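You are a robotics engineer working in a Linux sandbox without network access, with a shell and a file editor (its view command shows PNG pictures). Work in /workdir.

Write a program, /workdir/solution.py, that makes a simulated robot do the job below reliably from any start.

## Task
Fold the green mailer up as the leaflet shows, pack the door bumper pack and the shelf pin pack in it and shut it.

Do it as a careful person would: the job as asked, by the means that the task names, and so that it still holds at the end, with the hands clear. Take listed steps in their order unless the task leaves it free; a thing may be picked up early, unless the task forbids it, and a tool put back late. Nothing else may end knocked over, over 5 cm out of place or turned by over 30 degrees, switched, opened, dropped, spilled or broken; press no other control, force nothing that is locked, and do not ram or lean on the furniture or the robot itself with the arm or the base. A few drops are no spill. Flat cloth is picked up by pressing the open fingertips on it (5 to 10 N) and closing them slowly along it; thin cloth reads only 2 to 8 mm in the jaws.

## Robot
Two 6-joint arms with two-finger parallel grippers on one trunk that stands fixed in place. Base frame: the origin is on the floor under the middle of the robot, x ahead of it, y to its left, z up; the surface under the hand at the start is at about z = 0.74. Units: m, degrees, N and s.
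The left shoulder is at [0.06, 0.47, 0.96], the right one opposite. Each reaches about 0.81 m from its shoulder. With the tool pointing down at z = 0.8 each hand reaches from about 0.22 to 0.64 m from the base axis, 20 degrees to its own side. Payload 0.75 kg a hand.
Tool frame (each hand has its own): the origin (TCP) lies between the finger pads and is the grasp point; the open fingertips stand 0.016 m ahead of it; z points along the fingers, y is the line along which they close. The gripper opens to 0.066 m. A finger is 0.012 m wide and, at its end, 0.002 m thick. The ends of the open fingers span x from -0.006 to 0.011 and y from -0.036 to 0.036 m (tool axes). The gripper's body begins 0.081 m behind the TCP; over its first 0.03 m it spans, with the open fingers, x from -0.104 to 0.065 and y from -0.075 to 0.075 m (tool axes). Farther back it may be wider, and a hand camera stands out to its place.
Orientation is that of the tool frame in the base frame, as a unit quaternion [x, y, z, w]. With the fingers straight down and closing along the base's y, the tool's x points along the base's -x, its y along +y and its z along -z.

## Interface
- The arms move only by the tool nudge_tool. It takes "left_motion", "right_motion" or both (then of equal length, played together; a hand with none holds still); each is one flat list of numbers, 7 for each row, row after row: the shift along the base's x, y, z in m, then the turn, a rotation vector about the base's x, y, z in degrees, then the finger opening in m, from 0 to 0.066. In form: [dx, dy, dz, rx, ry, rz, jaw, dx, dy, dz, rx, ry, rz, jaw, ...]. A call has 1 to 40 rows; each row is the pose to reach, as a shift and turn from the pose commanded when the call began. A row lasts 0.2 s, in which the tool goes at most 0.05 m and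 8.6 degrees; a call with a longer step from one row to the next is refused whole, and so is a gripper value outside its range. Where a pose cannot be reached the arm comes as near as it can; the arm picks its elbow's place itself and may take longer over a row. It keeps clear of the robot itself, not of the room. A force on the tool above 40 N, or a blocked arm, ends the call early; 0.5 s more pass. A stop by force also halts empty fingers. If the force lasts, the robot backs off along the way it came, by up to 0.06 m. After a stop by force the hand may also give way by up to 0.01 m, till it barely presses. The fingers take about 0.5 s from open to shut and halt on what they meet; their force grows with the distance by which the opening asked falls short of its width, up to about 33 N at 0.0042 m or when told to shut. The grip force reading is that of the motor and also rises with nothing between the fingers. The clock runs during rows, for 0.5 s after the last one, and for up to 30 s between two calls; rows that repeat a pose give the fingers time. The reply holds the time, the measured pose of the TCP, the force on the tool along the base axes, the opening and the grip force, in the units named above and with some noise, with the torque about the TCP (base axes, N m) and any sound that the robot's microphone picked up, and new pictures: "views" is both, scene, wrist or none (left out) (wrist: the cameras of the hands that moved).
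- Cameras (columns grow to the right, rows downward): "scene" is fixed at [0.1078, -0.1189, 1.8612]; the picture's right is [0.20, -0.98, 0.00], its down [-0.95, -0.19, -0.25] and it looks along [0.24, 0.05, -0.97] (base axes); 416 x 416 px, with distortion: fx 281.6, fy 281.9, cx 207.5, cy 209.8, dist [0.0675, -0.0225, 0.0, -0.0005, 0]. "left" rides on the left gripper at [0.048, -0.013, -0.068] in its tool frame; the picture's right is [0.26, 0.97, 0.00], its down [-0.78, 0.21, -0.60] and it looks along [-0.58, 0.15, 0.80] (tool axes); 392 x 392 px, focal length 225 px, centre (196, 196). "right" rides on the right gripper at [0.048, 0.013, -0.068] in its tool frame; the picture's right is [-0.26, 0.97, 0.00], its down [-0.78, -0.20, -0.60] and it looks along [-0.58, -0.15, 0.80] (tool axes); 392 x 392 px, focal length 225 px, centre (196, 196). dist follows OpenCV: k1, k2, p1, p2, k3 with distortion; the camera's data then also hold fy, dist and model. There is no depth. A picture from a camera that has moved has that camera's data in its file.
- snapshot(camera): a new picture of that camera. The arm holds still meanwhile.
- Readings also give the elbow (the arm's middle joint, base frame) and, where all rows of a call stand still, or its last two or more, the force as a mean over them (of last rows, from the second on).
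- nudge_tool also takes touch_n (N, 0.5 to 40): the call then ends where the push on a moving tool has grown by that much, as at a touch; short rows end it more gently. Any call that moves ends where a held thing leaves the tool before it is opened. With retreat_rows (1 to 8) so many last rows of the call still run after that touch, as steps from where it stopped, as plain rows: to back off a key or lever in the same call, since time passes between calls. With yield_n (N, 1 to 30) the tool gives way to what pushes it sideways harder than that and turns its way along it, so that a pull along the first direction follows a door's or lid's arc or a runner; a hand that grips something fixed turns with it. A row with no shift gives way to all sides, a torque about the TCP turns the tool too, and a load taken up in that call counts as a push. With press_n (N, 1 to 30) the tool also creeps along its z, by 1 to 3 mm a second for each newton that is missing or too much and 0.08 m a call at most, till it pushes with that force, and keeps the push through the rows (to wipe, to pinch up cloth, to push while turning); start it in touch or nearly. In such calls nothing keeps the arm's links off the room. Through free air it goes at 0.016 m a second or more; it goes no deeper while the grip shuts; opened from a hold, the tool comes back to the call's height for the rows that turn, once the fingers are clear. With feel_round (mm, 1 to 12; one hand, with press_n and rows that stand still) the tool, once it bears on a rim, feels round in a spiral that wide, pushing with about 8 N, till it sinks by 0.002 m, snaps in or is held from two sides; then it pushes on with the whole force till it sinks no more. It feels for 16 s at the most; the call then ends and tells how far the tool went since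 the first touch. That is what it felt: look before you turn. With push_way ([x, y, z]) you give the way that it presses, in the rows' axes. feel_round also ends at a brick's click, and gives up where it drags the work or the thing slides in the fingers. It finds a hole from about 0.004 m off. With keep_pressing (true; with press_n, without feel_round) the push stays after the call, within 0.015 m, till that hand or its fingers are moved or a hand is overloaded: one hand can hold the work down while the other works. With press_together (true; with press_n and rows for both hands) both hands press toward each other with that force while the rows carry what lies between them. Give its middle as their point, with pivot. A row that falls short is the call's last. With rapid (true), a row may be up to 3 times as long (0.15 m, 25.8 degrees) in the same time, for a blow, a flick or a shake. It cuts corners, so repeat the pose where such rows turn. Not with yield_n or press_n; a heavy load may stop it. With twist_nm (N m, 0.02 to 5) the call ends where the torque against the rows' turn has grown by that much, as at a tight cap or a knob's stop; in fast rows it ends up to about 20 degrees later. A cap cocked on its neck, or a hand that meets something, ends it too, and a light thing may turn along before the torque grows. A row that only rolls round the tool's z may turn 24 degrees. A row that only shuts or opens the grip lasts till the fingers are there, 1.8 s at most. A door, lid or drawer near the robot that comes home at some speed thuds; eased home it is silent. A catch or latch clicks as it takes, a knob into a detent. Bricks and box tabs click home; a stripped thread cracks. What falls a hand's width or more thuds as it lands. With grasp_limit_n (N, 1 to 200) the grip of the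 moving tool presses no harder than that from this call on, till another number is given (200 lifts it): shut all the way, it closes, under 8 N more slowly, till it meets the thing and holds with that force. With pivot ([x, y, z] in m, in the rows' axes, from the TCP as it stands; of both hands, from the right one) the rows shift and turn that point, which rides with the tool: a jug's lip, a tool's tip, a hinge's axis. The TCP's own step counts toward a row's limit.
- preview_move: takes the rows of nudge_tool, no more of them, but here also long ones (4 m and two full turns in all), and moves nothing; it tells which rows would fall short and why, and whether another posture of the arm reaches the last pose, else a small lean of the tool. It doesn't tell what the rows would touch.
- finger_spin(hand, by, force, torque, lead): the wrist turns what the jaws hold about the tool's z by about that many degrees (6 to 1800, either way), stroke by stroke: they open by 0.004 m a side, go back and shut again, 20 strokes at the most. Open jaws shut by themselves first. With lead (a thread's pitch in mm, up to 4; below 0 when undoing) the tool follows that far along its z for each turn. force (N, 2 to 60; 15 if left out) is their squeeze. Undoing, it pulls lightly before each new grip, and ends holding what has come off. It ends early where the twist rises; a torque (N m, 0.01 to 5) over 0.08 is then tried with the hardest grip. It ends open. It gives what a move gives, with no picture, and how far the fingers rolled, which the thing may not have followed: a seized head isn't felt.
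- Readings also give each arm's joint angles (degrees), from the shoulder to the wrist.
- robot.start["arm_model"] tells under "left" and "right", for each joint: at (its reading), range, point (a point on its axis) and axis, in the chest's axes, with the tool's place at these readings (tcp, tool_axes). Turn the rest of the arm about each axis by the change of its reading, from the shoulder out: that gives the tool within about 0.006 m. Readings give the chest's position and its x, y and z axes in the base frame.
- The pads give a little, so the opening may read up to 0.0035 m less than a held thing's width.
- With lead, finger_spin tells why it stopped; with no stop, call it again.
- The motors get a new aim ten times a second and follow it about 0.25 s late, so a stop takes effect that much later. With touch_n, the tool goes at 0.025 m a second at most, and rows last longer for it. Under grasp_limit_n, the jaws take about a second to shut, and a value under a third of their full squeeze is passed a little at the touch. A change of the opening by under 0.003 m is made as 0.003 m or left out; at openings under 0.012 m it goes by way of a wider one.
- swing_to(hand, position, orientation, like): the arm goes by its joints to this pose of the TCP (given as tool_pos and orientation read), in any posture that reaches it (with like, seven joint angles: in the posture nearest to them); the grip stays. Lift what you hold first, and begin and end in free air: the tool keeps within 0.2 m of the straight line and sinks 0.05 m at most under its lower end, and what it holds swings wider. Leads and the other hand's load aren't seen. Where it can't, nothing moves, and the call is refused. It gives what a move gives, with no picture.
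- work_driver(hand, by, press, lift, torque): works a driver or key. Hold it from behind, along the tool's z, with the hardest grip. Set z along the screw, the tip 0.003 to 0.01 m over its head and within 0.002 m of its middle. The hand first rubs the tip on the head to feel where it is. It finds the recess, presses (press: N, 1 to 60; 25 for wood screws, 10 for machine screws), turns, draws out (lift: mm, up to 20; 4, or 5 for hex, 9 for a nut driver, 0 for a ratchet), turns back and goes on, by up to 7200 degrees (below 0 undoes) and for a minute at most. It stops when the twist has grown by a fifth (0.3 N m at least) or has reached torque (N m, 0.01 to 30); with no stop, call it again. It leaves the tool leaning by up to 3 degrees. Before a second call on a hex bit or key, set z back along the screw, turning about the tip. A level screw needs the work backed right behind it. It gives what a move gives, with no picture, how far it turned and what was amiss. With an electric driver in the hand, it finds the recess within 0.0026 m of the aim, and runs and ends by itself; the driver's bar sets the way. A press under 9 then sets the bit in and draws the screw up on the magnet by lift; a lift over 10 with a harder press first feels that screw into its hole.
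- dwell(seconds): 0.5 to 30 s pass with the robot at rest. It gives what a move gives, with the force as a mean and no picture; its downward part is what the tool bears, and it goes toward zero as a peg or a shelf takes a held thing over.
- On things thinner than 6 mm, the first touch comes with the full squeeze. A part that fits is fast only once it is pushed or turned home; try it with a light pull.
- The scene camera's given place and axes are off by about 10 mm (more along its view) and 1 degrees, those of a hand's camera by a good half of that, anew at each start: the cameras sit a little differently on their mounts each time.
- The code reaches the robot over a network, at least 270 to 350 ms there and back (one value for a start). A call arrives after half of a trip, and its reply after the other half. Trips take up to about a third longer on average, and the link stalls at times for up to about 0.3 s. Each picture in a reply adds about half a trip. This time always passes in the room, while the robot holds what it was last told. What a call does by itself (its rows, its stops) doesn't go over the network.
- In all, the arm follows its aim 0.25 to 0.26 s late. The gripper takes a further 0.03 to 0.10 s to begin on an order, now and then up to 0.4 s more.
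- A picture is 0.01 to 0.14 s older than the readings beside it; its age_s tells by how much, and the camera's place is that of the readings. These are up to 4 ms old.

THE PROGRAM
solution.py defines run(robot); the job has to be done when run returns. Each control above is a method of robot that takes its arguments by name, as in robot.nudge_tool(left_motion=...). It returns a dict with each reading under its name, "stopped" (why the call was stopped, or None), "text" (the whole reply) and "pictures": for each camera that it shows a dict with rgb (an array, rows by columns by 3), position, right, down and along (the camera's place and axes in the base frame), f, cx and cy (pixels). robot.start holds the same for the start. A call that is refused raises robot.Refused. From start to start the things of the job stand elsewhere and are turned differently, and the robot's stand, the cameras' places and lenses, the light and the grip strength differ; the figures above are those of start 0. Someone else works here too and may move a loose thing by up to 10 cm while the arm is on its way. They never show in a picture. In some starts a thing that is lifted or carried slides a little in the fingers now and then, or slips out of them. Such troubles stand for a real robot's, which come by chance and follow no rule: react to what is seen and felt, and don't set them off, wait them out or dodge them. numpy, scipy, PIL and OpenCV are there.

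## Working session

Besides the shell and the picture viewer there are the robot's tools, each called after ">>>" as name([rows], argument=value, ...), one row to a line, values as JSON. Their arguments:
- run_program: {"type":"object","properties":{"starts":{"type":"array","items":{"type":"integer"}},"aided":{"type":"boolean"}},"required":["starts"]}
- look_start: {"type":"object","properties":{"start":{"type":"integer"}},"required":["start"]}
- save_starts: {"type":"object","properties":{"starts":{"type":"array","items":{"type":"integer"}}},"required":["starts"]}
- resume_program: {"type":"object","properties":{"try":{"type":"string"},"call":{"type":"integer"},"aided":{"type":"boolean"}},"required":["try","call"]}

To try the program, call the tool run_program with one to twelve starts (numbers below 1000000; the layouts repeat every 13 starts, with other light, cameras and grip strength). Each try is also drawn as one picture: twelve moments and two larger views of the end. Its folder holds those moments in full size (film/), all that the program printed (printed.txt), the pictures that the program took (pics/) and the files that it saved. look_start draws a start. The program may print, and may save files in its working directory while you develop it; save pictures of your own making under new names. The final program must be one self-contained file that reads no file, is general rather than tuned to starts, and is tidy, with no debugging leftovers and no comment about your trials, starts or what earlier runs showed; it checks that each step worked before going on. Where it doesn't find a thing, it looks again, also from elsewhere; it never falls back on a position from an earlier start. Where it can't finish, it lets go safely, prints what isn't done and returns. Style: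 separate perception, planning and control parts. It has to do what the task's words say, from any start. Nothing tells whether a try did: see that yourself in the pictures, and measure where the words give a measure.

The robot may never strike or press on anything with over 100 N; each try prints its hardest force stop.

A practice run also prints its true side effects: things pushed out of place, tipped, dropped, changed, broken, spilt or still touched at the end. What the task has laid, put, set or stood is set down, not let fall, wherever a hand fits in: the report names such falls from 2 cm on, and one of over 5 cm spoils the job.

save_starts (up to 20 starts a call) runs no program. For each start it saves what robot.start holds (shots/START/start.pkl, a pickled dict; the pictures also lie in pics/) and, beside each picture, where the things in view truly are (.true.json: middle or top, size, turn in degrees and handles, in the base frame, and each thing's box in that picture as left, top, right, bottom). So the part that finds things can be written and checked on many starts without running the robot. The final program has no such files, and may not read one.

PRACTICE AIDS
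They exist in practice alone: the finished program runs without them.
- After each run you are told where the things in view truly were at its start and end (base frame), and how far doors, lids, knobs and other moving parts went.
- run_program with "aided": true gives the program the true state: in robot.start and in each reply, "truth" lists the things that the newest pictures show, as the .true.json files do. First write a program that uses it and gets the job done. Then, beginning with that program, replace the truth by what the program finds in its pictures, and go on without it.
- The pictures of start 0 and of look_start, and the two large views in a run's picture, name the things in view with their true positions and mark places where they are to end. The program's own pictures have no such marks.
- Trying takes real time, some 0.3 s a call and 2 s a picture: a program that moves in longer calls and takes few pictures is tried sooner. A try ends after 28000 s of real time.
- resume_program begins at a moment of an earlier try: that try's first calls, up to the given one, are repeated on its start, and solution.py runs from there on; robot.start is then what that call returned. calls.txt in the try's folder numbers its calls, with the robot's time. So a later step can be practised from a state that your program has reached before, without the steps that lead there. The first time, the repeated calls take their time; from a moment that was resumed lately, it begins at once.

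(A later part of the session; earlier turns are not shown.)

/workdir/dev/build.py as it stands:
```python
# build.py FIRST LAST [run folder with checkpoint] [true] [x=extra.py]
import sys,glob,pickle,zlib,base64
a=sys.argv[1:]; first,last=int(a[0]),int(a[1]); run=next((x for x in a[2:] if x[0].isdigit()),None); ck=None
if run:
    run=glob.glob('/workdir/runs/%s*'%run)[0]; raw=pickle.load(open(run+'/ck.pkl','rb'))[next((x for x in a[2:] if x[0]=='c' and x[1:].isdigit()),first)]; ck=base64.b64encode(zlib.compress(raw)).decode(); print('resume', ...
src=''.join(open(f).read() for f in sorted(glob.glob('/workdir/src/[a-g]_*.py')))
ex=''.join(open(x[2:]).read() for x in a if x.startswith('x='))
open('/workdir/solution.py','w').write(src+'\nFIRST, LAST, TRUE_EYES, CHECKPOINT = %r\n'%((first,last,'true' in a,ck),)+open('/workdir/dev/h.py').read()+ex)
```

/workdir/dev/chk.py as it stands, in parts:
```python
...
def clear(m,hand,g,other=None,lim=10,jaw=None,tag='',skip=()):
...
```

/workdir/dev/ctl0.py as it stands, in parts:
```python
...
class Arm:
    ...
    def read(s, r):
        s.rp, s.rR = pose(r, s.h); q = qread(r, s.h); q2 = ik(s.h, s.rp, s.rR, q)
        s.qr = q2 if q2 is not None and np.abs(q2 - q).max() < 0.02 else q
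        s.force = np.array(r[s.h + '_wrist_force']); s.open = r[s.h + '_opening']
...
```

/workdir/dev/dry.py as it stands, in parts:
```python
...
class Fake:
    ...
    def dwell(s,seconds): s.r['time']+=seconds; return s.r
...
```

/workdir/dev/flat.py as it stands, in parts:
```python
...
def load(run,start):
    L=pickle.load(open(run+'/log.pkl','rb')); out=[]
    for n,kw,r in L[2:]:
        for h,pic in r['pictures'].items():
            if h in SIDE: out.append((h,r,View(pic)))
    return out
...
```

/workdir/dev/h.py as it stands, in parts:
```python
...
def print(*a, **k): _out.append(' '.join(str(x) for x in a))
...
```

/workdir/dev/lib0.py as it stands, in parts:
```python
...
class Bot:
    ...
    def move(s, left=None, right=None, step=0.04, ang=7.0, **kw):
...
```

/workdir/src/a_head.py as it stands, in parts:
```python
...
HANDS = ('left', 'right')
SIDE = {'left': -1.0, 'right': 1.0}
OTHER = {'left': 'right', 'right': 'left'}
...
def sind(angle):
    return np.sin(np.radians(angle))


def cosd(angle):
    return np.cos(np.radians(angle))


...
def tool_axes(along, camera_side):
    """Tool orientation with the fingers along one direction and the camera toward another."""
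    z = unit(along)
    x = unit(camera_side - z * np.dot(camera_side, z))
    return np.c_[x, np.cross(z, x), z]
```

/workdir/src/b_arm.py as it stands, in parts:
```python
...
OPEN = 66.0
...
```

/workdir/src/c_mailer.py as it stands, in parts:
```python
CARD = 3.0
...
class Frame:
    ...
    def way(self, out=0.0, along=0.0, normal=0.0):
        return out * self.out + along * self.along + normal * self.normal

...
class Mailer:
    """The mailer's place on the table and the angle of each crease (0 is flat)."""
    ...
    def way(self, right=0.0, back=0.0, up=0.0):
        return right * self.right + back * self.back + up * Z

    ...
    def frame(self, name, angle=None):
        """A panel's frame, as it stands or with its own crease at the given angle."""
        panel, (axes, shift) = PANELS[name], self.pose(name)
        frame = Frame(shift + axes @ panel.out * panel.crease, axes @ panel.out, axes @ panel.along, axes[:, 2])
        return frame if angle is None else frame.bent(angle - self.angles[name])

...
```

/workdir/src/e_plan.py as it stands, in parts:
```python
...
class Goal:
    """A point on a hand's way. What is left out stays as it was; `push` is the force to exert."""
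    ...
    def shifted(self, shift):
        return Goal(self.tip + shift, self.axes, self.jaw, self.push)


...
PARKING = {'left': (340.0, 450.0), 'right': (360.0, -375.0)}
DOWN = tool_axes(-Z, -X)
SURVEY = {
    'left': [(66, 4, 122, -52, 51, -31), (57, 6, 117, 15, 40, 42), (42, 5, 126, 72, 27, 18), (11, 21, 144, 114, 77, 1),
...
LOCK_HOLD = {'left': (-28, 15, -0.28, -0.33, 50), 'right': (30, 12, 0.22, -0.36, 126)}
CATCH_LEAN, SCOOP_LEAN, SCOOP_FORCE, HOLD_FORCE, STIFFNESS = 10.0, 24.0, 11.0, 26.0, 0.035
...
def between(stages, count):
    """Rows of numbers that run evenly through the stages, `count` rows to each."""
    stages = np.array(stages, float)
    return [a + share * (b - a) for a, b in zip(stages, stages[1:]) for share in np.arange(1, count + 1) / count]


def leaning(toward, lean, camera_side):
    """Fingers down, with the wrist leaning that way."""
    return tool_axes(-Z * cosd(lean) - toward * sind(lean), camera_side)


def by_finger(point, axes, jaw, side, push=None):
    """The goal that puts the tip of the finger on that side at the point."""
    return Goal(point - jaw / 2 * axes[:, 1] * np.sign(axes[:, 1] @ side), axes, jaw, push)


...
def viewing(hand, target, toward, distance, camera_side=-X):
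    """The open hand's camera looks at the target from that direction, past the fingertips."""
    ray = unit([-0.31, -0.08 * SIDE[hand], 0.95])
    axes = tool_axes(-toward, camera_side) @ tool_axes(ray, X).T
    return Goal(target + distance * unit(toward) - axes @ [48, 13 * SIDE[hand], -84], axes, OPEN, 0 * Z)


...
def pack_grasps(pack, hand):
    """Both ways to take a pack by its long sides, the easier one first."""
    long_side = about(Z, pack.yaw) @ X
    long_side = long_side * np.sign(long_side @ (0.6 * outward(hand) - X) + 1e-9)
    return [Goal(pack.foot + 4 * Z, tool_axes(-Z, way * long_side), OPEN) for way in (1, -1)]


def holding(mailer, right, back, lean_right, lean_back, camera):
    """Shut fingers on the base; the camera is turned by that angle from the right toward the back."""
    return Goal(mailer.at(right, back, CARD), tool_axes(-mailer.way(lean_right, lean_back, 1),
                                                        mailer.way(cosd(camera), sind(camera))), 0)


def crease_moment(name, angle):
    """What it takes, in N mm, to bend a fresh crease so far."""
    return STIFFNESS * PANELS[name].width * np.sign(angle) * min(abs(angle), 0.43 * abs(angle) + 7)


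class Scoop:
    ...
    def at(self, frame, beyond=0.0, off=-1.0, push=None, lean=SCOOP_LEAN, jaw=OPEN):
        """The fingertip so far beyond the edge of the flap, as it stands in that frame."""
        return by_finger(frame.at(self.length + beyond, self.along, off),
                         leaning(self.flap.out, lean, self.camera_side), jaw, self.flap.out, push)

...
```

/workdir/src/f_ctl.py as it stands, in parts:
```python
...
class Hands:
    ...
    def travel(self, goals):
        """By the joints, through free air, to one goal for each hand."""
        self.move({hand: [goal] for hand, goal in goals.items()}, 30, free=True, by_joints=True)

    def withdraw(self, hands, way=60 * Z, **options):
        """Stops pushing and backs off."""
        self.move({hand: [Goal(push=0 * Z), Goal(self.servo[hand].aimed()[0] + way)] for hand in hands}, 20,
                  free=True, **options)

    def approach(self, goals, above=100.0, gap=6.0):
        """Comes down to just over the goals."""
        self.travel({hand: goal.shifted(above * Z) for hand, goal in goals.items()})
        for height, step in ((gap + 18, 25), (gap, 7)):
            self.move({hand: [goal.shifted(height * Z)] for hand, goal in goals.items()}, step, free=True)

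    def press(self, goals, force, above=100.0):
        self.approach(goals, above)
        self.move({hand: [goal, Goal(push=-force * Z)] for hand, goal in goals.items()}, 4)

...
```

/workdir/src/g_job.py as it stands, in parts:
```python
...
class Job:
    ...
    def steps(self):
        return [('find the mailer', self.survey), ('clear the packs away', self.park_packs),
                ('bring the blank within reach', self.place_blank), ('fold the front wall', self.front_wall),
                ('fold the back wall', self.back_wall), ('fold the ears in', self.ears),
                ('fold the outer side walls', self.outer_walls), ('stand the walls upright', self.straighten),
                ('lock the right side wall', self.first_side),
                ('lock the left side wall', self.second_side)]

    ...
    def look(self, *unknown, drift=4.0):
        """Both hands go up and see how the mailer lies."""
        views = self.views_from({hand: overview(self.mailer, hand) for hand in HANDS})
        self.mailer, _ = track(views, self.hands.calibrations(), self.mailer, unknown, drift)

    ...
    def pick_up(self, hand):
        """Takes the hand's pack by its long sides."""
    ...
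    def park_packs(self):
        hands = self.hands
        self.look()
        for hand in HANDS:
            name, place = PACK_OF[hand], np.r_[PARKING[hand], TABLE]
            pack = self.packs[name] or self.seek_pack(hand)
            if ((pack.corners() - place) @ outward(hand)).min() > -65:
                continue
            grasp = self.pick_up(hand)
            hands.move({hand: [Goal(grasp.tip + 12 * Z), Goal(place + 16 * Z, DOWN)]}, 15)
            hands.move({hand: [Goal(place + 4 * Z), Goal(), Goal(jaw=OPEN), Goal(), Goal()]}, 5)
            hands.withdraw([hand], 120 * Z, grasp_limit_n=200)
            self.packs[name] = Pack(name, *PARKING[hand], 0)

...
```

```bash
cd /workdir; ls runs/043_start4 runs/043_start4/film; ls dev; cat dev/chk.py; cat dev/hold.py; cat dev/dry.py; cat dev/pics.py; cat dev/out.sh; ls v | head -50
```

```text
runs/043_start4:
calls.txt
ck.pkl
film
film.png
log.pkl
looks.pkl
out.txt
pics
printed.txt
solution.py

runs/043_start4/film:
00_790s.png
01_790s.png
02_832s.png
03_832s.png
04_832s.png
05_832s.png
06_879s.png
07_879s.png
08_879s.png
09_879s.png
10_922s.png
11_922s.png
b.sh
build.py
chk.py
ctl0.py
dry.py
e1.py
e10.py
e11.py
e12.py
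e13.py
e14.py
e15.py
e16.py
e17.py
e18.py
e2.py
e3.py
e4.py
e5.py
e6.py
e7.py
e8.py
e9.py
ev.py
flat.py
give.py
h.py
hold.py
j.py
jt.py
kin.py
lib0.py
log.py
mk.sh
mont.py
ortho.py
out.sh
pick.py
pics.py
plot.py
servo.py
tr.py
truepose.pkl
x0.py
# offline clearance checker and wire-frame drawing
import glob
for f in sorted(glob.glob('/workdir/src/[a-f]_*.py')): exec(compile(open(f).read(), f, 'exec'))
np.set_printoptions(precision=1, suppress=True, linewidth=200)
def _box(x0,x1,y0,y1,z0,z1): return np.array([[x,y,z] for z in (z0,z1) for x,y in ((x0,y0),(x1,y0),(x1,y1),(x0,y1))],float)
def hand_parts(hand,jaw):
    P={}
    for s,n in ((1,'+'),(-1,'-')):
        j=jaw/2
        def sec(z):
            t=-z/68; return [[x,s*y,z] for x,y in ((-6-26*t,j+4*t),(6+16*t,j+4*t),(6+16*t,j+2+24*t),(-6-26*t,j+2+24*t))]
        P['tip'+n]=np.array(sec(0)+sec(-15)); P['fing'+n]=np.array(sec(-15)+sec(-68)); P['carr'+n]=_box(-25,15,s*(j+4),s*(j+24),-68,-97)
    y=13*SIDE[hand]
    P['rail']=_box(-30,12,-76,76,-97,-121); P['cam']=_box(30,62,y-13,y+13,-86,-111); P['d405']=_box(-104,-30,-21,21,-111,-156); P['body']=_box(-35,28,-32,32,-121,-235)
    return P
def _samp(b,n=7):
    t=np.linspace(0,1,n); a,c,d=[g.ravel()[:,None] for g in np.meshgrid(t,t,t)]
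    f=lambda q:(q[0]*(1-a)+q[1]*a)*(1-c)+(q[3]*(1-a)+q[2]*a)*c
    return f(b[:4])*(1-d)+f(b[4:])*d
def cloud(hand,g,jaw=None):
    jaw=g.jaw if g.jaw is not None else jaw or 0
    return {k:_samp(b,11 if k in('rail','body','d405') else 7)@g.axes.T+g.tip for k,b in hand_parts(hand,jaw).items()}
def pdist(m,name,P):
    f=m.frame(name); o=PANELS[name].outline; d=P-f.origin; q=np.c_[d@f.out,d@f.along]; w=d@f.normal
    a=o; b=np.roll(o,-1,0); e=b-a; t=np.clip(((q[:,None]-a)*e).sum(2)/(e*e).sum(1),0,1); ed=np.linalg.norm(q[:,None]-a-t[...,None]*e,axis=2).min(1)
    with np.errstate(all='ignore'):
        ins=(((a[:,1]>q[:,1:])!=(b[:,1]>q[:,1:]))&(q[:,:1]<a[:,0]+(q[:,1:]-a[:,1])*e[:,0]/e[:,1])).sum(1)%2==1
    return np.hypot(np.where(ins,0,ed),w)-1.5
def clear(m,hand,g,other=None,lim=10,jaw=None,tag='',skip=()):
    C=cloud(hand,g,jaw); out=[]
    for k,P in C.items():
        for n in PANELS:
            if n in skip or (k.startswith('tip') and n=='base'): continue
            d=pdist(m,n,P).min()
            if d<lim and not k.startswith('tip') and not (k.startswith('fing') and d>3): out.append('%s/%s %.0f'%(k,n,d))
        if not k.startswith(('tip','fing')) and P[:,2].min()-740<lim+3: out.append('%s/table %.0f'%(k,P[:,2].min()-740))
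        d=np.hypot(np.maximum(P[:,0]-160,0),np.maximum(P[:,2]-830,0)).min()
        if d<26: out.append('%s/PLATE %.0f'%(k,d))
        z=(P[:,1]<-40)&(P[:,0]>520+.5*(P[:,2]-740))
        if z.any(): out.append(k+'/LEAFLET')
    if other is not None:
        from scipy.spatial import cKDTree
        O=cloud(OTHER[hand],other); T=cKDTree(np.vstack(list(O.values()))); d,k=min((T.query(P)[0].min(),k) for k,P in C.items())
        if d<45: out.append('%s/OTHER %.0f'%(k,d))
    q=inverse(hand,g.tip-16*g.axes[:,2],g.axes); reach=np.linalg.norm(g.tip-215.4*g.axes[:,2]-SHOULDER[hand])
    ok=q is not None and (q>JOINT_LOW).all() and (q<JOINT_HIGH).all()
    print(tag,hand[0],'r%.0f'%reach,'' if ok else 'UNREACHABLE',None if q is None else np.degrees(q).round().astype(int),'; '.join(out))
def draw(items,path='v/d.png',s=.9,cols=2):
    """items: (mailer,{hand:goal}); each gets a view from the front and one from the left side"""
    ims=[]
    for m,hs in items:
        row=[]
        for ax in (np.array([m.right,-Z]),np.array([m.back,-Z]),np.array([m.right,-m.back])):
            W,H=int(480*s),int(330*s); im=np.full((H,W,3),255,'u1'); c=m.at(0,30 if ax[0]@m.back>.5 or ax[1]@Z==0 else 0,140)
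            pr=lambda P:np.round((P-c)@ax.T*s+[W/2,H/2]).astype('i4')
            for n in PANELS: cv2.polylines(im,[pr(m.corners(n))],True,(0,150,0),1,cv2.LINE_AA)
            for h,g in hs.items():
                for b in hand_parts(h,g.jaw or 0).values(): cv2.polylines(im,[cv2.convexHull(pr(b@g.axes.T+g.tip))],True,(200,0,0) if h=='left' else (0,0,200),1,cv2.LINE_AA)
            row.append(im)
        ims.append(np.hstack(row))
    cv2.imwrite(path,np.vstack(ims))
import pickle,time
TP=pickle.load(open('/workdir/dev/truepose.pkl','rb'))
def logviews(run):
    """[(call number, hand, View, truth)] of a run's log"""
    L=pickle.load(open(run+'/log.pkl','rb')); out=[]; q={}
    for i,(n,kw,r) in enumerate(L):
        for h in HANDS:
            if h+'_tool_pos' in r: q[h]=read_joints(r,h)
        for h,p in (r.get('pictures') or {}).items():
            if h in HANDS:
                v=View(p,h,q[h]); v.rgb=p['rgb']; v.call=i; v.truth=r.get('truth'); out.append(v)
    return out
def overlay(v,cam,m):
    c=np.zeros((784,784,2),'u1'); paint_mailer(c,cam,m); c=c[::2,::2]; e=cv2.morphologyEx(c,cv2.MORPH_GRADIENT,square(2)).max(2)>0
    im=v.rgb[...,::-1].copy(); im[v.clear<.5]//=2; im[e]=(255,0,255); return im[::-1,::-1]
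def sheet(ims,cols=4,sc=.85,path='v/m.png'):
    ims=list(ims)
    while len(ims)%cols: ims.append(np.zeros_like(ims[0]))
    cv2.imwrite(path,cv2.resize(np.vstack([np.hstack(ims[r:r+cols]) for r in range(0,len(ims),cols)]),None,fx=sc,fy=sc,interpolation=cv2.INTER_AREA))
exec(open('dev/chk.py').read())
from scipy.spatial import cKDTree
from scipy.optimize import differential_evolution
def panel_points(m,skip=('base',)):
    out=[]
    for n in PANELS:
        if n in skip: continue
        o=PANELS[n].outline; g=np.mgrid[o[:,0].min():o[:,0].max():4,o[:,1].min():o[:,1].max():4].reshape(2,-1).T
        g=g[[cv2.pointPolygonTest(o.astype('f4'),tuple(map(float,p)),False)>=0 for p in g]]
        e=np.vstack([np.linspace(a,b,int(np.linalg.norm(b-a)/3)+2) for a,b in zip(o,np.roll(o,-1,0))]); g=np.r_[g,e]; f=m.frame(n)
        out.append(f.origin+g[:,:1]*f.out+g[:,1:]*f.along)
    return np.vstack(out)
def skin(hand,jaw):
    out=[]
    for k,b in hand_parts(hand,jaw).items():
        n=9 if k in('rail','body','d405','fing+','fing-') else 4; t=np.linspace(0,1,n); e=sum((g.ravel()%1==0)*1 for g in np.meshgrid(t,t,t)); out.append(_samp(b,n)[e>=2 if n==9 else e>=1])
    return np.vstack(out)
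def search(tag,hand,states,goals,bounds,want=(0,0),wt=.05,make=None):
    m=states[0]; A=cKDTree(np.vstack([panel_points(k) for k in states])); B=cKDTree(np.vstack([np.vstack(list(cloud(OTHER[hand],g).values())) for g in goals])); P0=skin(hand,0); hi=P0[:,2]<-60
    def parts(x):
        g=(make or holding)(m,*x); P=P0@g.axes.T+g.tip; q=inverse(hand,g.tip-16*g.axes[:,2],g.axes)
        if q is None: return [-50]
        return [A.query(P,distance_upper_bound=30)[0].min()-1.5,B.query(P,distance_upper_bound=70)[0].min()-22,P[hi,2].min()-746,np.hypot(np.maximum(P[:,0]-160,0),np.maximum(P[:,2]-830,0)).min()-25,np.degrees(min((q-JOINT_LOW).min(),(JOINT_HIGH-q).min(),(q[2]-.55)))-4,np.maximum(P[:,1]+40,520+.5*(P[:,2]-740)-P[:,0]).min()+8]
    r=differential_evolution(lambda x:-min(min(parts(x)),18)+wt*np.hypot(x[0]-want[0],x[1]-want[1])+3*np.hypot(x[2],x[3]),bounds,popsize=12,maxiter=30,seed=1,polish=False)
    x=np.round(r.x,2); print(tag,hand,'(%.0f, %.0f, %.2f, %.2f, %.0f)'%tuple(x),'card/other/table/plate/joint/leaflet',np.minimum(parts(x),99)); return (make or holding)(m,*x)
BD=lambda u0,u1,v0,v1:[(u0,u1),(v0,v1),(-.8,.8),(-.6,.6),(-180,180)]
# dry run: a robot with play that checks the rows and the clearances; eyes return what is expected
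import sys,pickle,numpy as np
from scipy.spatial import cKDTree
from scipy.spatial.transform import Rotation as Rot
g={}; exec(compile(open('/workdir/solution.py').read(),'solution.py','exec'),g)
c={}; exec(open('/workdir/dev/chk.py').read(),c); H=('left','right'); N=int(sys.argv[1]) if len(sys.argv)>1 else 4
SK={}
def skin(h,jaw):
    k=(h,round(jaw/4)*4)
    if k not in SK:
        out,names=[],[]
        for n,b in c['hand_parts'](h,k[1]).items():
            m=7 if n in('rail','body','d405','fing+','fing-') else 3; t=np.linspace(0,1,m); e=sum((x.ravel()%1==0)*1 for x in np.meshgrid(t,t,t)); P=c['_samp'](b,m)[e>=2]; out.append(P); names+=[n.strip('+-')]*len(P)
        SK[k]=np.vstack(out),np.array(names)
    return SK[k]
class Fake:
    class Refused(Exception): pass
    dry=True
    def __init__(s,n):
        s.start=pickle.load(open(f'/workdir/shots/{n}/start.pkl','rb')); s.r=dict(s.start); s.n=0
    def attach(s,j):
        s.goal={}; pl=j.hands._play
        def play(rows,o): s.rows=rows; pl(rows,o)
        j.hands._play=play
        s.j=j; s.q={h:j.hands[h].q for h in H}; s.p={}; s.R={}; s.jaw={h:j.hands[h].jaw for h in H}
        for h in H: s.p[h],s.R[h]=j.hands[h].command; s.put(h)
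        s.off={h:j.hands[h].model[12:].copy() for h in H}
    def put(s,h):
        q=s.q[h]; p,R=g['forward'](h,q); s.r[h+'_tool_pos']=list(p/1e3); s.r[h+'_joint angles']=list(np.insert(np.degrees(q),2,0)); s.r[h+'_opening']=s.jaw[h]/1e3
    def check(s,W):
        P={}; m=s.j.mailer; m=getattr(s.j,'shape',None) or m
        def w(k,d,lim):
            if d<lim: W[k]=min(W.get(k,99),d)
        for h in H:
            tip,R=s.j.hands[h].calibration.tip(s.goal[h]); S,nm=skin(h,s.jaw[h]); A=P[h]=S@R.T+tip; hi=~np.isin(nm,['tip','fing'])
            w(h[0]+'/table',A[hi,2].min()-740,10); w(h[0]+'/PLATE',np.hypot(np.maximum(A[:,0]-160,0),np.maximum(A[:,2]-830,0)).min(),24)
            z=A[:,1]<-40
            if z.any(): w(h[0]+'/LEAFLET',(520+.5*(A[z,2]-740)-A[z,0]).min(),0)
            w(h[0]+'/elbow',np.degrees(s.q[h][2]),28); w(h[0]+'/roll',180-np.degrees(np.abs(s.q[h][[3,5]]).max()),20)
            if m is not None and A[:,2].min()<1010:
                for n in g['PANELS']:
                    if n=='base' or m.corners(n)[:,2].max()<748: continue
                    d=c['pdist'](m,n,A); i=np.where(hi,d-6,d).argmin(); w('%s.%s/%s'%(h[0],nm[i],g['AB'](n)),d[i],10 if hi[i] else 3)
        w('HANDS',cKDTree(P['left']).query(P['right'],distance_upper_bound=60)[0].min(),30)
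    def nudge_tool(s,**kw):
        s.r=dict(s.r); s.n+=1; D=np.radians([.17,.72,.43,.25,.2,.2]); M={h:np.array(kw[h+'_motion']).reshape(-1,7) for h in H if h+'_motion' in kw}; W={}; end={}
        for h,m in M.items():
            mm=np.r_[np.zeros((1,7)),m]; assert np.linalg.norm(np.diff(mm[:,:3],axis=0),axis=1).max()<=.05; assert 0<=m[:,6].min() and m[:,6].max()<=.066
            rr=Rot.from_rotvec(mm[:,3:6],degrees=True); a=np.degrees((rr[1:]*rr[:-1].inv()).magnitude()).max(); assert a<=8.6,a
        for i in range(len(m)):
            for h,m in M.items():
                p=s.p[h]+1e3*m[i,:3]; R=Rot.from_rotvec(m[i,3:6],degrees=True).as_matrix()@s.R[h]; end[h]=p,R
                q=g['inverse'](h,p+s.off[h][:3],R@g['turn'](s.off[h][3:]),s.q[h]); q=q+g['weight_sag'](h,q); sv=s.j.hands[h]
                s.q[h]=np.clip(s.q[h],q-D,q+D); s.jaw[h]=1e3*m[i,6]
            for h in H: s.goal[h]=s.rows[h][i][1] if h in M else s.j.hands[h].aim
            if i%2==0 or i==len(m)-1: s.check(W)
        for h in M:
            s.p[h],s.R[h]=end[h]; s.put(h)
            if s.jaw[h]==0 and kw.get('grasp_limit_n',200)<200: s.held=h
            if s.jaw[h]>0 and getattr(s,'held',0)==h: s.held=None
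            if getattr(s,'held',0)==h: s.r[h+'_opening']=(44 if h=='left' else 49)/1e3
        if W and set(W)!=getattr(s,'W',0):
            s.W=set(W)
            import traceback; fr=[f for f in traceback.extract_stack() if f.filename=='solution.py' and (hasattr(g['Job'],f.name) or f.name=='_exp')]
            g['print']('  ',s.n,'>'.join(f.name for f in fr),fr[-1].line[:50] if fr[-1].line else '','::',' '.join('%s %.0f'%kv for kv in W.items()))
        s.r['time']+=.2*len(m)+.9; s.r['text']=''; s.r['stopped']=None
        return s.r
    def snapshot(s,camera): return s.start
    def dwell(s,seconds): s.r['time']+=seconds; return s.r
f=Fake(N); T={t['name']:t for t in __import__('json').load(open(f'/workdir/shots/{N}/pics/000_scene.true.json'))} if 0 else None
g['View']=lambda *a:None
g['find_blank']=lambda *a:g['Mailer'](*c['TP'][N])
g['calibrate']=lambda v,m:({h:g['Calibration'](h) for h in H},m,0,0)
g['find_pack']=lambda name,*a,**k:f.j.packs.get(name) or g['Pack'](name,*((400,-295,30) if name[0]=='d' else (365,353,100)))
def fake_track(views,cals,m,unknown=(),drift=4):
    for grp in unknown:
        m=m.folded({n:(10 if n.split()[-1] in('top','inner') else 20) for n in grp if abs(m[n])<1 and n not in ('back','lid') and 'outer' not in n})
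    return m,dict.fromkeys(g['CREASES'],1.)
g['track']=fake_track
g['run'](f); print('\n'.join(l[-420:] if 'File' in l else l[:210] for l in g['_out'])); print('dry',f.n,'calls',round(f.r['time']),'s')
# pics.py RUN n[:cam] ... [s=scale] [c=cols] [z=half width of the crop round the fingertips]
import sys
exec(open('/workdir/dev/chk.py').read())
run=glob.glob('/workdir/runs/%s*'%sys.argv[1])[0]; L=pickle.load(open(run+'/log.pkl','rb')); o=dict(a.split('=') for a in sys.argv[2:] if '=' in a); ims=[]
for a in sys.argv[2:]:
    if '=' in a: continue
    for n,kw,r,i in L:
        if i==int(a):
            for h,p in r['pictures'].items():
                im=p['rgb'][...,::-1]; im=im if h=='scene' else im[::-1,::-1]; z=int(o.get('z',0))
                if h=='scene': im=im[110:290,110:290] if 'full' not in o else im
                elif z: im=im[196-z:196+z,196-z:196+z]
                im=cv2.resize(im,(392,392),interpolation=cv2.INTER_CUBIC); cv2.putText(im,'%d %s'%(i,h),(3,14),0,.5,(0,0,255),1); ims.append(im)
sheet(ims,int(o.get('c',min(4,len(ims)))),float(o.get('s',.8)))
cd /workdir; N=${1:-$(ls runs | tail -1 | cut -c1-3)}; for r in runs/${N}*; do echo $r; grep -v '^cal' $r/out.txt | cut -c1-${2:-200} | tr -s ' '; done
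d.png
m.png
o.png
p.png
s0.png
scenes.png
```

```bash
cd /workdir; cat runs/043_start4/out.txt; cat runs/043_start4/printed.txt | head -30; python3 - <<'E'
import pickle
L=pickle.load(open('runs/043_start4/log.pkl','rb'))
import json
for t in L[-1][2]['truth']: print(json.dumps(t)[:420])
E
```

```text
== step 8 lock the right side wall call 286 t 791
295 TRUE @363 15 -89.7 front=92 back=87 lid=-39 lfe=93 lbe=93 lo=48 li=17 lw=8 rfe=91 rbe=93 ro=50 rt=4 ri=3
299 over @363 14 -89.7 front=91 back=87 lfe=93 lbe=93 lo=48 rfe=91 rbe=90 ro=88.8 rt=97.8 ri=47  | miss [-0.7  1.9  2.3] F [ 3.  -2.6  2.8] op 34.8
302 shut @363 15 -89.9 front=91 back=87 lfe=93 lbe=93 lo=48 rfe=90 rbe=90 ro=90.1 rt=70.0 ri=110.1  | miss [1.2 2.2 1.5] F [-2.1  0.  -3.3] op 8.1
   sound 303 04, 0.0001, 1.0]] heard: click, click
305 pulled @363 14 -89.7 front=91 back=88 lfe=93 lbe=93 lo=48 rfe=90 rbe=90 ro=89.7 rt=81.3 ri=99.0  | miss [ 1.7 -1.2 -7.2] F [-4.9  3.4  9.4] op 8.8
312 TRUE @363 14 -90.0 front=91 back=88 lid=-39 lfe=93 lbe=93 lo=48 li=17 lw=8 rfe=90 rbe=90 ro=89.6 rt=81.2 ri=98.1
== step 9 lock the left side wall call 312 t 856
321 TRUE @363 14 -90.0 front=91 back=88 lid=-39 lfe=93 lbe=93 lo=48 li=17 lw=8 rfe=90 rbe=90 ro=89.6 rt=81.2 ri=98.1
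325 over @363 14 -90.0 front=91 back=88 lfe=92 lbe=92 lo=89.4 lt=98.1 li=48 rfe=90 rbe=90 ro=89.6 rt=81.2 ri=98.1  | miss [0.2 0.2 2. ] F [-2.4 -2.8  4.2] op 33.2
328 shut @363 14 -90.0 front=91 back=88 lfe=90 lbe=90 lo=89.9 lt=71.2 li=108.9 rfe=90 rbe=90 ro=89.6 rt=81.2 ri=98.1  | miss [-1.5  0.5  1.4] F [ 3.8  2.5 -5.5] op 8.4
   sound 329 4, -0.0001, 1.0]] heard: click, click
331 pulled @363 14 -90.0 front=91 back=89 lfe=90 lbe=90 lo=89.7 lt=81.4 li=99.0 rfe=90 rbe=90 ro=89.6 rt=81.2 ri=98.1  | miss [-1.6 -2.1 -5.6] F [ 2.7  2.3 10.5] op 8.8
338 TRUE @363 15 -89.7 front=91 back=89 lid=-39 lfe=90 lbe=90 lo=89.6 lt=81.2 li=98.1 lw=8 rfe=90 rbe=90 ro=89.6 rt=81.2 ri=98.1
== end call 338 t 921
{"name": "green mailer", "centre": [0.36, 0.019, 0.741], "size": [0.206, 0.128, 0.003], "yaw": -89.0, "tilt": 0, "foot_top_z": [0.74, 0.743]}
{"name": "door bumper pack", "centre": [0.358, -0.371, 0.749], "size": [0.09, 0.05, 0.018], "yaw": 1.0, "tilt": 0, "foot_top_z": [0.74, 0.758]}
{"name": "green mailer inside", "top": [0.364, 0.019, 0.743], "size": [0.162, 0.101], "yaw": -89.0}
{"name": "shelf pin pack", "centre": [0.332, 0.455, 0.749], "size": [0.075, 0.045, 0.018], "yaw": -179.0, "tilt": 0, "foot_top_z": [0.74, 0.758]}
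{"name": "green mailer left lid wing", "centre": [0.462, 0.135, 0.856], "handles": [[0.468, 0.158, 0.868]], "moves": "turns", "axis": [0.64, 0.01, 0.77], "pivot": [0.463, 0.112, 0.851], "now": 8.2, "shut_open": [90.0, 0.0]}
{"name": "green mailer right lid wing", "centre": [0.467, -0.095, 0.853], "handles": [[0.476, -0.118, 0.864]], "moves": "turns", "axis": [-0.64, -0.01, -0.77], "pivot": [0.465, -0.072, 0.851], "now": 0.1, "shut_open": [90.0, 0.0]}
{"name": "green mailer right wall top", "centre": [0.362, -0.081, 0.805], "moves": "turns", "axis": [-1.0, -0.01, 0.0], "pivot": [0.362, -0.085, 0.805], "now": 81.2, "shut_open": [90.0, 0.0]}
{"name": "green mailer left wall top", "centre": [0.359, 0.119, 0.805], "moves": "turns", "axis": [1.0, 0.01, 0.0], "pivot": [0.359, 0.123, 0.805], "now": 81.2, "shut_open": [90.0, 0.0]}
{"name": "green mailer right front ear", "centre": [0.327, -0.082, 0.771], "handles": [[0.35, -0.082, 0.767]], "moves": "turns", "axis": [0.01, 0.0, 1.0], "pivot": [0.298, -0.082, 0.774], "now": 89.6, "shut_open": [90.0, 0.0]}
{"name": "green mailer right outer wall", "centre": [0.362, -0.085, 0.773], "moves": "turns", "axis": [-1.0, -0.01, 0.0], "pivot": [0.362, -0.084, 0.741], "now": 89.6, "shut_open": [90.0, 0.0]}
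{"name": "green mailer right inner wall", "centre": [0.361, -0.078, 0.775], "handles": [[0.361, -0.077, 0.751]], "moves": "turns", "axis": [-1.0, -0.01, 0.0], "pivot": [0.361, -0.078, 0.806], "now": 98.1, "shut_open": [90.0, 0.0]}
{"name": "green mailer left front ear", "centre": [0.324, 0.119, 0.771], "handles": [[0.347, 0.119, 0.767]], "moves": "turns", "axis": [-0.01, 0.0, -1.0], "pivot": [0.295, 0.118, 0.774], "now": 89.6, "shut_open": [90.0, 0.0]}
{"name": "green mailer left outer wall", "centre": [0.359, 0.122, 0.773], "moves": "turns", "axis": [1.0, 0.01, 0.0], "pivot": [0.359, 0.122, 0.741], "now": 89.6, "shut_open": [90.0, 0.0]}
{"name": "green mailer left inner wall", "centre": [0.359, 0.115, 0.775], "handles": [[0.359, 0.115, 0.751]], "moves": "turns", "axis": [1.0, 0.01, 0.0], "pivot": [0.359, 0.116, 0.806], "now": 98.1, "shut_open": [90.0, 0.0]}
{"name": "green mailer right back ear", "centre": [0.397, -0.081, 0.772], "handles": [[0.374, -0.081, 0.769]], "moves": "turns", "axis": [-0.01, 0.0, -1.0], "pivot": [0.426, -0.08, 0.774], "now": 89.6, "shut_open": [90.0, 0.0]}
{"name": "green mailer left back ear", "centre": [0.395, 0.119, 0.772], "handles": [[0.371, 0.119, 0.769]], "moves": "turns", "axis": [0.01, 0.0, 1.0], "pivot": [0.423, 0.12, 0.774], "now": 89.6, "shut_open": [90.0, 0.0]}
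```

```bash
cd /workdir; python3 dev/pics.py 043 337 338 c=2 s=1.2; ls start0 start0/pics; python3 -c "
import pickle,json
L=pickle.load(open('runs/043_start4/log.pkl','rb'))
seen={}
for n,kw,r,i in L:
    for t in r.get('truth') or []: seen[t['name']]=t
for k in seen:
    if 'lid' in k and 'wing' not in k or 'tuck' in k or 'leaflet' in k or 'front wall' in k: print(json.dumps(seen[k]))
print(list(seen))
"
```

```text
start0:
pics

start0/pics:
000_left.json
000_left.png
000_right.json
000_right.png
000_scene.json
000_scene.png
{"name": "green mailer lid", "centre": [0.465, 0.02, 0.852], "moves": "turns", "axis": [0.01, -1.0, 0.0], "pivot": [0.425, 0.02, 0.804], "now": -39.0, "shut_open": [90.0, 0.0]}
{"name": "green mailer front wall", "centre": [0.297, 0.018, 0.773], "moves": "turns", "axis": [-0.01, 1.0, 0.0], "pivot": [0.296, 0.018, 0.742], "now": 90.8, "shut_open": [90.0, 0.0]}
{"name": "green mailer tuck flap", "centre": [0.527, 0.021, 0.919], "handles": [[0.54, 0.021, 0.934]], "moves": "turns", "axis": [0.01, -1.0, 0.0], "pivot": [0.509, 0.02, 0.898], "now": 0.0, "shut_open": [90.0, 0.0]}
['green mailer', 'door bumper pack', 'green mailer inside', 'shelf pin pack', 'green mailer left inner wall', 'green mailer right inner wall', 'green mailer left lid wing', 'green mailer right lid wing', 'green mailer right wall top', 'green mailer left wall top', 'green mailer left front ear', 'green mailer right front ear', 'green mailer left outer wall', 'green mailer right outer wall', 'green mailer left back ear', 'green mailer right back ear', 'green mailer lid', 'green mailer back wall', 'green mailer front wall', 'green mailer tuck flap']
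```

View /workdir/v/m.png

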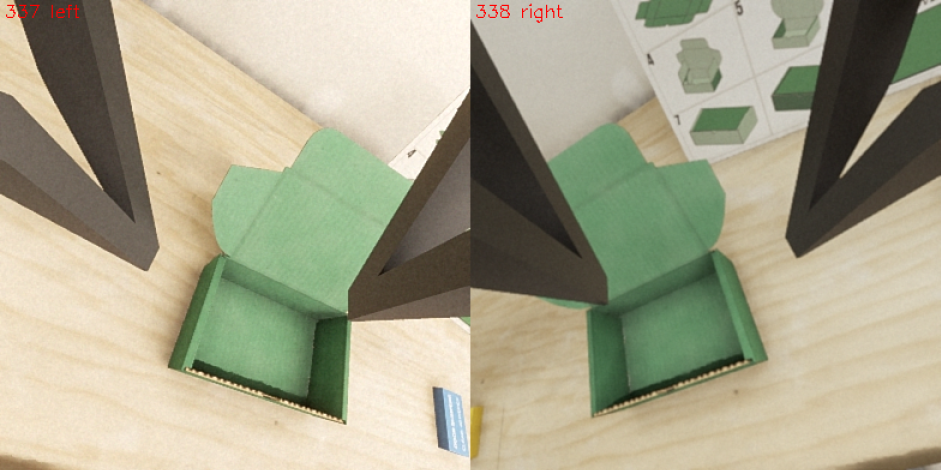

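```bash
cd /workdir
cat >> src/e_plan.py <<'E'


def tuck_pinch(mailer, hand, angle, depth=22.0, jaw=None):
    """Fingers on the tuck flap from the side, so deep, with the flap at that angle."""
    tuck = mailer.frame('tuck', angle)
    return Goal(tuck.at(30, SIDE[hand] * (87 - depth)), tool_axes(-SIDE[hand] * tuck.along, -tuck.out), jaw)


def wing_push(mailer, hand, angle, radius=45.0, play=0.0):
    """From the side: one fingertip on the outer face of a wing at that angle, the other behind the lid."""
    flat, wing = mailer.frame(hand + ' wing', 0), mailer.frame(hand + ' wing', angle)
    point = wing.at(radius, 200, -CARD / 2)
    jaw = (point - flat.origin) @ flat.normal + CARD / 2 + np.interp(angle, [80, 115], [12, 0]) + play
    push = -flat.out * crease_moment(hand + ' wing', angle) / radius * max(sind(angle), 0)
    return by_finger(point, tool_axes(flat.way(-1, -0.35), -flat.along), np.clip(jaw, 12, OPEN), flat.normal, push)


def corner_grip(mailer, hand, lid, tuck, reach, lean, tilt, play=0.0):
    """Fingers astride the crease between lid and tuck flap, one so far along the lid and one on the flap. The wrist
    leans toward the front by `lean` and to its own side by `tilt`; `play` takes the front finger off the flap."""
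    folded, along = mailer.folded({'lid': lid, 'tuck': tuck}), SIDE[hand] * 55
    point, flap = folded.frame('lid').at(125.1 - reach, along, -CARD / 2), folded.frame('tuck')
    up, across = mailer.way(0, -sind(lean), cosd(lean)), mailer.way(0, -cosd(lean), -sind(lean))
    jaw = (flap.at(0, 0, -CARD / 2) - point) @ flap.normal / (across @ flap.normal)
    axes = tool_axes(-up * cosd(tilt) - SIDE[hand] * mailer.right * sind(tilt), -up * sind(tilt) - SIDE[hand] * mailer.right * cosd(tilt) * -1 * -1)
    return by_finger(point + 6 * sind(tilt) * up, axes, min(jaw + play, OPEN), -across)


def wall_pinch(mailer, hand, jaw=None):
    """Fingers astride a locked side wall near its front end, out of the lid's way."""
    return Goal(mailer.at(100 * SIDE[hand], -38, 50), leaning(-mailer.back, 30, mailer.back), jaw)
E
sed -i 's/-up \* sind(tilt) - SIDE\[hand\] \* mailer.right \* cosd(tilt) \* -1 \* -1)/-SIDE[hand] * mailer.right)/' src/e_plan.py
cat > /tmp/t.py <<'E'
exec(open('dev/chk.py').read())
m=Mailer(363,15,-90,{'front':91,'back':89,'lid':-39,**{h+k:v for h in HANDS for k,v in ((' outer',90),(' top',81),(' inner',99),(' front ear',90),(' back ear',90))}})
H={h:holding(m,*LOCK_HOLD[h]) for h in HANDS}
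for h in HANDS:
  for t,d,j in ((0,-25,30),(0,22,30),(45,22,0),(90,22,0),(130,22,0),(76,22,30),(76,-25,30)):
    clear(m.folded({'tuck':t}),h,tuck_pinch(m,h,t,d,j),H[OTHER[h]],tag='tuck %d'%t)
m=m.folded({'tuck':76})
for h in HANDS:
  for w in (-12,20,60,90,120,150):
    clear(m.folded({h+' wing':max(w,0)}),h,wing_push(m,h,w),H[OTHER[h]],tag='wing %d'%w)
m=m.folded({'left wing':88,'right wing':88})
for lid,t,reach,lean,tilt,play in ((-35,76,25,-80,70,8),(0,76,25,-50,60,8),(30,76,28,-20,45,3),(45,100,32,0,30,0),(60,116,38,15,25,0),(74,116,38,15,25,0),(90,90,25,5,25,30)):
    g=corner_grip(m,'left',lid,t,reach,lean,tilt,play); k=m.folded({'lid':lid,'tuck':t})
    clear(k,'left',g,wall_pinch(m,'right',10) if lid<40 else None,tag='close %d jaw %.0f'%(lid,g.jaw))
    if lid<40: clear(k,'right',wall_pinch(m,'right',30))
for h in HANDS:
  for up in (7,60,100):
    clear(m.folded({'lid':-25}),h,Goal(m.at(35*SIDE[h],4,up),leaning(-m.back,10,m.back),58),tag='pack',lim=20)
E
python3 /tmp/t.py
```

```text
tuck 0 l r486  [ 15  47  85 100  79 -92] 
tuck 0 l r501  [ 20  49  80 103  74 -91] cam/left wing 3
tuck 45 l r480  [  21   45   87  105   74 -139] fing+/tuck -1; fing-/tuck -1; cam/left wing 3
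tuck 90 l r462 UNREACHABLE [ 22  44  92 106  75 172] fing+/tuck -1; fing-/tuck -1; cam/left wing 3
tuck 130 l r457  [ 23  46  93 107  75 129] fing+/tuck -1; fing-/tuck -1; fing-/left wing -1; carr-/left wing -1
tuck 76 l r466 UNREACHABLE [  22   44   91  106   74 -173] cam/left wing 3
tuck 76 l r451 UNREACHABLE [  16   42   95  102   79 -174] 
tuck 0 r r495  [ 19  48  82 102  76 -91] rail/LEAFLET
tuck 0 r r512  [ 24  51  76 105  71 -89] rail/LEAFLET; cam/right wing 3
tuck 45 r r492  [  25   47   83  106   71 -137] fing+/tuck -1; fing-/tuck -1; cam/right wing 3
tuck 90 r r474 UNREACHABLE [ 26  46  88 108  72 173] fing+/tuck -1; fing-/tuck -1; cam/right wing 3
tuck 130 r r470  [ 26  47  90 110  73 130] fing+/tuck -1; fing+/right wing -1; carr+/right wing -1; fing-/tuck -1
tuck 76 r r478 UNREACHABLE [  25   46   87  108   72 -171] cam/right wing 3
tuck 76 r r460 UNREACHABLE [  20   43   92  105   76 -173] 
wing -12 l r491  [ 14  50  83  80  79 -90] fing-/left wing 2
wing 20 l r477  [ 14  47  87  80  79 -91] fing-/left wing 1
wing 60 l r473  [ 17  45  89  82  77 -91] 
wing 90 l r476  [ 19  45  88  84  75 -89] 
wing 120 l r483  [ 22  46  86  85  73 -88] fing+/lid 1; fing+/left wing 1
wing 150 l r495  [ 24  48  82  85  72 -86] fing+/lid 1; fing+/left wing 2
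wing -12 r r499  [ 17  51  80  82  77 -88] fing+/right wing 2; rail/LEAFLET
wing 20 r r486  [ 18  48  85  82  77 -89] fing+/right wing 1
wing 60 r r482  [ 20  46  86  84  75 -89] 
wing 90 r r487  [ 23  47  84  85  73 -87] 
wing 120 r r495  [ 25  48  82  86  71 -86] fing-/lid 1; fing-/right wing 1
wing 150 r r508  [ 27  50  77  87  70 -84] fing-/lid 1; fing-/right wing 2
close -35 jaw 59 l r540  [ 22  55  65  88  87 140] fing-/lid 0; fing-/left wing 1
 r r416  [ 68  30 105 -44  42 -80] fing-/front -1; d405/PLATE 19
close 0 jaw 52 l r491  [ 26  39  83  75  79 114] fing-/lid 2
 r r416  [ 68  30 105 -44  42 -80] fing-/front -1; d405/PLATE 19
close 30 jaw 52 l r438  [ 35  24  99  58  58 100] 
 r r416  [ 68  30 105 -44  42 -80] fing-/front -1; d405/PLATE 19
close 45 jaw 41 l r420  [ 46  19 104  33  40 113] 
close 60 jaw 39 l r389  [ 54  18 111   9  22 133] 
close 74 jaw 37 l r382  [ 55  20 113   9  18 134] fing+/lid 3; fing+/tuck 2
close 90 jaw 57 l r383  [ 54  22 113  27  24 120] 
pack l r499  [  57   45   80  -11   50 -116] carr-/left front ear 14; carr-/left outer 14; carr-/left top 8; carr-/left inner 8
pack l r502  [  57   39   80  -10   56 -117] 
pack l r508  [  57   35   78  -10   62 -119] 
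pack r r525  [  59   49   71  -11   55 -115] carr+/right front ear 14; carr+/right outer 14; carr+/right top 8; carr+/right inner 8
pack r r527  [  59   44   70  -10   61 -117] 
pack r r533  [  59   41   68   -9   66 -118] 
```

```bash
cd /workdir; python3 - <<'E'
s=open('src/e_plan.py').read()
s=s.replace("tool_axes(-SIDE[hand] * tuck.along, -tuck.out), jaw)","tool_axes(-SIDE[hand] * tuck.along, tuck.out), jaw)").replace("tuck.at(30, SIDE","tuck.at(32, SIDE")
s=s.replace("tool_axes(flat.way(-1, -0.35), -flat.along)","tool_axes(flat.way(-1, 0, -np.interp(angle, [20, 120], [0.4, 0])), -flat.along)")
s=s.replace("SIDE[hand] * 55\n","SIDE[hand] * 60\n")
i=s.index("def wall_pinch")
s=s[:i]+'''def wall_press(mailer):
    """Open fingers on the top edge of the front wall, leaning out of the lid's way."""
    return Goal(mailer.frame('front').at(64, 0, -0.5), leaning(-mailer.back, 14, mailer.back), 60)


def pack_place(mailer, hand):
    """The grasp on the hand's pack where that is to lie in the box."""
    return Goal(mailer.at(35 * SIDE[hand], 4, CARD + GRASP_HEIGHT), leaning(-mailer.back, GRASP_LEAN, mailer.back))
'''
s=s.replace("return [Goal(pack.foot + 4 * Z, tool_axes(-Z, way * long_side), OPEN) for way in (1, -1)]","return [Goal(pack.foot + GRASP_HEIGHT * Z, leaning(-way * long_side, GRASP_LEAN, way * long_side), OPEN) for way in (1, -1)]")
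s=s.replace("DOWN = tool_axes(-Z, -X)\n","DOWN, GRASP_HEIGHT, GRASP_LEAN = tool_axes(-Z, -X), 5.0, 10.0\n")
open('src/e_plan.py','w').write(s)
s=open('src/g_job.py').read()
s=s.replace("Goal(place + 16 * Z, DOWN)]","Goal(place + 17 * Z, leaning(X, GRASP_LEAN, -X))]").replace("Goal(place + 4 * Z), Goal(), Goal(jaw=OPEN)","Goal(place + GRASP_HEIGHT * Z), Goal(), Goal(jaw=OPEN)")
s=s.replace("""('lock the left side wall', self.second_side)]""","""('lock the left side wall', self.second_side), ('fold the tuck flap', self.tuck), ('fold the wings', self.wings),
                ('pack', self.pack), ('shut', self.shut)]""")
s+='''
    def tuck(self):
        hands = self.hands
        hands.press({'right': holding(self.mailer, *LOCK_HOLD['right'])}, HOLD_FORCE)
        start = self.mailer['tuck']
        hands.approach({'left': tuck_pinch(self.mailer, 'left', start, -20, 44)}, 70, 0)
        self.note('before', 'left')
        mailer = self.mailer
        hands.move({'left': [tuck_pinch(mailer, 'left', start), Goal(jaw=0)] + [Goal()] * 4}, 10)
        self.note('pinched', 'left', HANDS)
        hands.move({'left': [tuck_pinch(mailer, 'left', angle) for angle in np.linspace(start, 128, 27)]})
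        hands.dwell(6)
        self.note('held', 'left', HANDS)
        hands.move({'left': [tuck_pinch(mailer, 'left', 100), tuck_pinch(mailer, 'left', 75), Goal(jaw=24), Goal(), Goal(),
                             tuck_pinch(mailer, 'left', 75, -75)]}, 15)
        hands.withdraw(HANDS, 90 * Z)
        self.mailer = mailer.folded({'tuck': 75})
        self.look({'tuck': range(0, 100, 10), 'lid': range(-50, -10, 8)})

    def wings(self):
        hands = self.hands
        for hand in HANDS:
            hands.press({OTHER[hand]: holding(self.mailer, *LOCK_HOLD[OTHER[hand]])}, HOLD_FORCE)
            mailer = self.mailer
            way = [wing_push(mailer, hand, angle) for angle in np.r_[min(mailer[hand + ' wing'], 60) - 18:150:8, 150]]
            hands.approach({hand: way[0].shifted(35 * SIDE[hand] * mailer.right)}, 80, 0)
            self.note('before', hand)
            hands.move({hand: way[:len(way) // 2]}, 8)
            self.note('half', hand, HANDS)
            hands.move({hand: way[len(way) // 2:]}, 8)
            hands.dwell(6)
            self.note('held', hand, HANDS)
            hands.move({hand: [wing_push(mailer, hand, angle, play=4) for angle in (135, 120, 105, 90, 75)]}, 10)
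            hands.withdraw([hand], 75 * SIDE[hand] * mailer.right)
            hands.withdraw(HANDS, 90 * Z)
            self.mailer = mailer.folded({hand + ' wing': 88})
            self.look({hand + ' wing': range(0, 110, 10)})

    def pack(self):
        hands = self.hands
        for hand in HANDS:
            grasp = self.pick_up(hand)
            place = pack_place(self.mailer, hand)
            hands.move({hand: [grasp.shifted(20 * Z)]}, 10)
            hands.travel({hand: Goal(self.mailer.at(200 * SIDE[hand], 0, 100), place.axes)})
            hands.move({hand: [place.shifted(88 * Z)]}, 20, free=True)
            self.note('over', hand, HANDS)
            hands.move({hand: [place.shifted(8 * Z)]}, 15, free=True)
            hands.move({hand: [place, Goal(), Goal(jaw=hands[hand].opening + 9), Goal(), Goal()]}, 3)
            self.note('down', hand, HANDS)
            hands.withdraw([hand], 110 * Z, grasp_limit_n=200)
            self.look()

    def shut(self):
        hands, mailer = self.hands, self.mailer
        lid, tuck = mailer['lid'], mailer['tuck']
        hands.press({'right': wall_press(mailer)}, 10)
        self.note('holder', 'right')
        grip = lambda *row: corner_grip(mailer, 'left', *row)
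        first = grip(lid - 4, tuck, 24, -78, 58, 12)
        hands.approach({'left': first.shifted(-50 * first.axes[:, 2])}, 60, 0)
        hands.move({'left': [first] + [grip(*row) for row in between([(lid - 4, tuck, 24, -78, 58, 12), (15, tuck + 8, 26, -35, 50, 0)], 12)]}, 8)
        self.note('upright', 'left', HANDS)
        hands.move({'left': [Goal(push=-2 * Z)]})
        hands.withdraw(['right'], mailer.way(110, -10, 70))
        hands.travel({'right': viewing('right', mailer.at(0, -40, 70), mailer.way(1, -0.35, 0.7), 240, Z)})
        hands.move({'left': [grip(*row) for row in between([(15, tuck + 8, 26, -35, 50, 0), (40, 102, 32, -5, 32, 0), (56, 116, 38, 15, 22, 0)], 7)]}, 8)
        self.note('entry', 'left', HANDS)
        hands.move({'left': [grip(*row) for row in between([(56, 116, 38, 15, 22, 0), (74, 116, 38, 15, 22, 0)], 9)]}, 8)
        self.note('in', 'left', HANDS)
        hands.move({'left': [grip(*row) for row in between([(74, 116, 38, 15, 22, 0), (75, 100, 38, 10, 22, 20), (90, 90, 38, 0, 22, 30)], 6)]
                    + [Goal(push=-10 * Z), Goal(), Goal()]}, 8)
        self.note('home', 'left', HANDS)
        hands.withdraw(['left'], 90 * Z)
        self.mailer = mailer.folded({'lid': 90, 'tuck': 90})
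        self.look()
        hands.dwell(20)
        self.look()
'''
open('src/g_job.py','w').write(s)
E
python3 dev/build.py 10 13 043 true; python3 dev/dry.py 4
```

```text
resume 043_start4 call 338
np.r_[np.zeros((1,7)),m]; assert np.linalg.norm(np.diff(mm[:,:3],axis=0),axis=1).max()<=.05; assert 0<=m[:,6].min() and m[:,6].max()<=.066
                                                                                                           ^^^^^^^^^^^^^^^^^^^^^^^^^^^^^^^^^^^^^^
AssertionError

== step 10 fold the tuck flap call 338 t 0
   9 tuck hands.move({'left': [tuck_pinch(mailer, 'left', st :: l.tip/tuck -1
   10 tuck hands.move({'left': [tuck_pinch(mailer, 'left', an :: l.tip/tuck -1 l.fing/tuck 0 l.fing/lw 1 l.carr/lw -1
   11 tuck hands.move({'left': [tuck_pinch(mailer, 'left', 10 :: l.carr/lw -0 l.fing/lw -1
== step 11 fold the wings call 355 t 62
   23 wings hands.move({hand: way[:len(way) // 2]}, 8) :: l.tip/lw -0
   24 wings hands.move({hand: way[len(way) // 2:]}, 8) :: l.tip/lid -1 l.fing/lw 1 l.cam/lw 3
   25 wings hands.move({hand: [wing_push(mailer, hand, angle,  :: l.cam/lw 8
   38 wings hands.move({hand: way[:len(way) // 2]}, 8) :: r.fing/rw 2 r.tip/rw -1
   39 wings hands.move({hand: way[len(way) // 2:]}, 8) :: r.carr/rw 3 r.tip/lid -1
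   40 wings hands.move({hand: [wing_push(mailer, hand, angle,  :: r.carr/rw 7
== step 12 pack call 391 t 184
w, r, s.n)); T = _truth(r); _T.update(T); s.fresh.update(T)
  File "/workdir/dev/dry.py", line 48, in nudge_tool
    mm=np.r_[np.zeros((1,7)),m]; assert np.linalg.norm(np.diff(mm[:,:3],axis=0),axis=1).max()<=.05; assert 0<=m[:,6].min() and m[:,6].max()<=.066
                                                                                                           ^^^^^^^^^^^^^^^^^^^^^^^^^^^^^^^^^^^^^^
AssertionError

dry 55 calls 214 s
```

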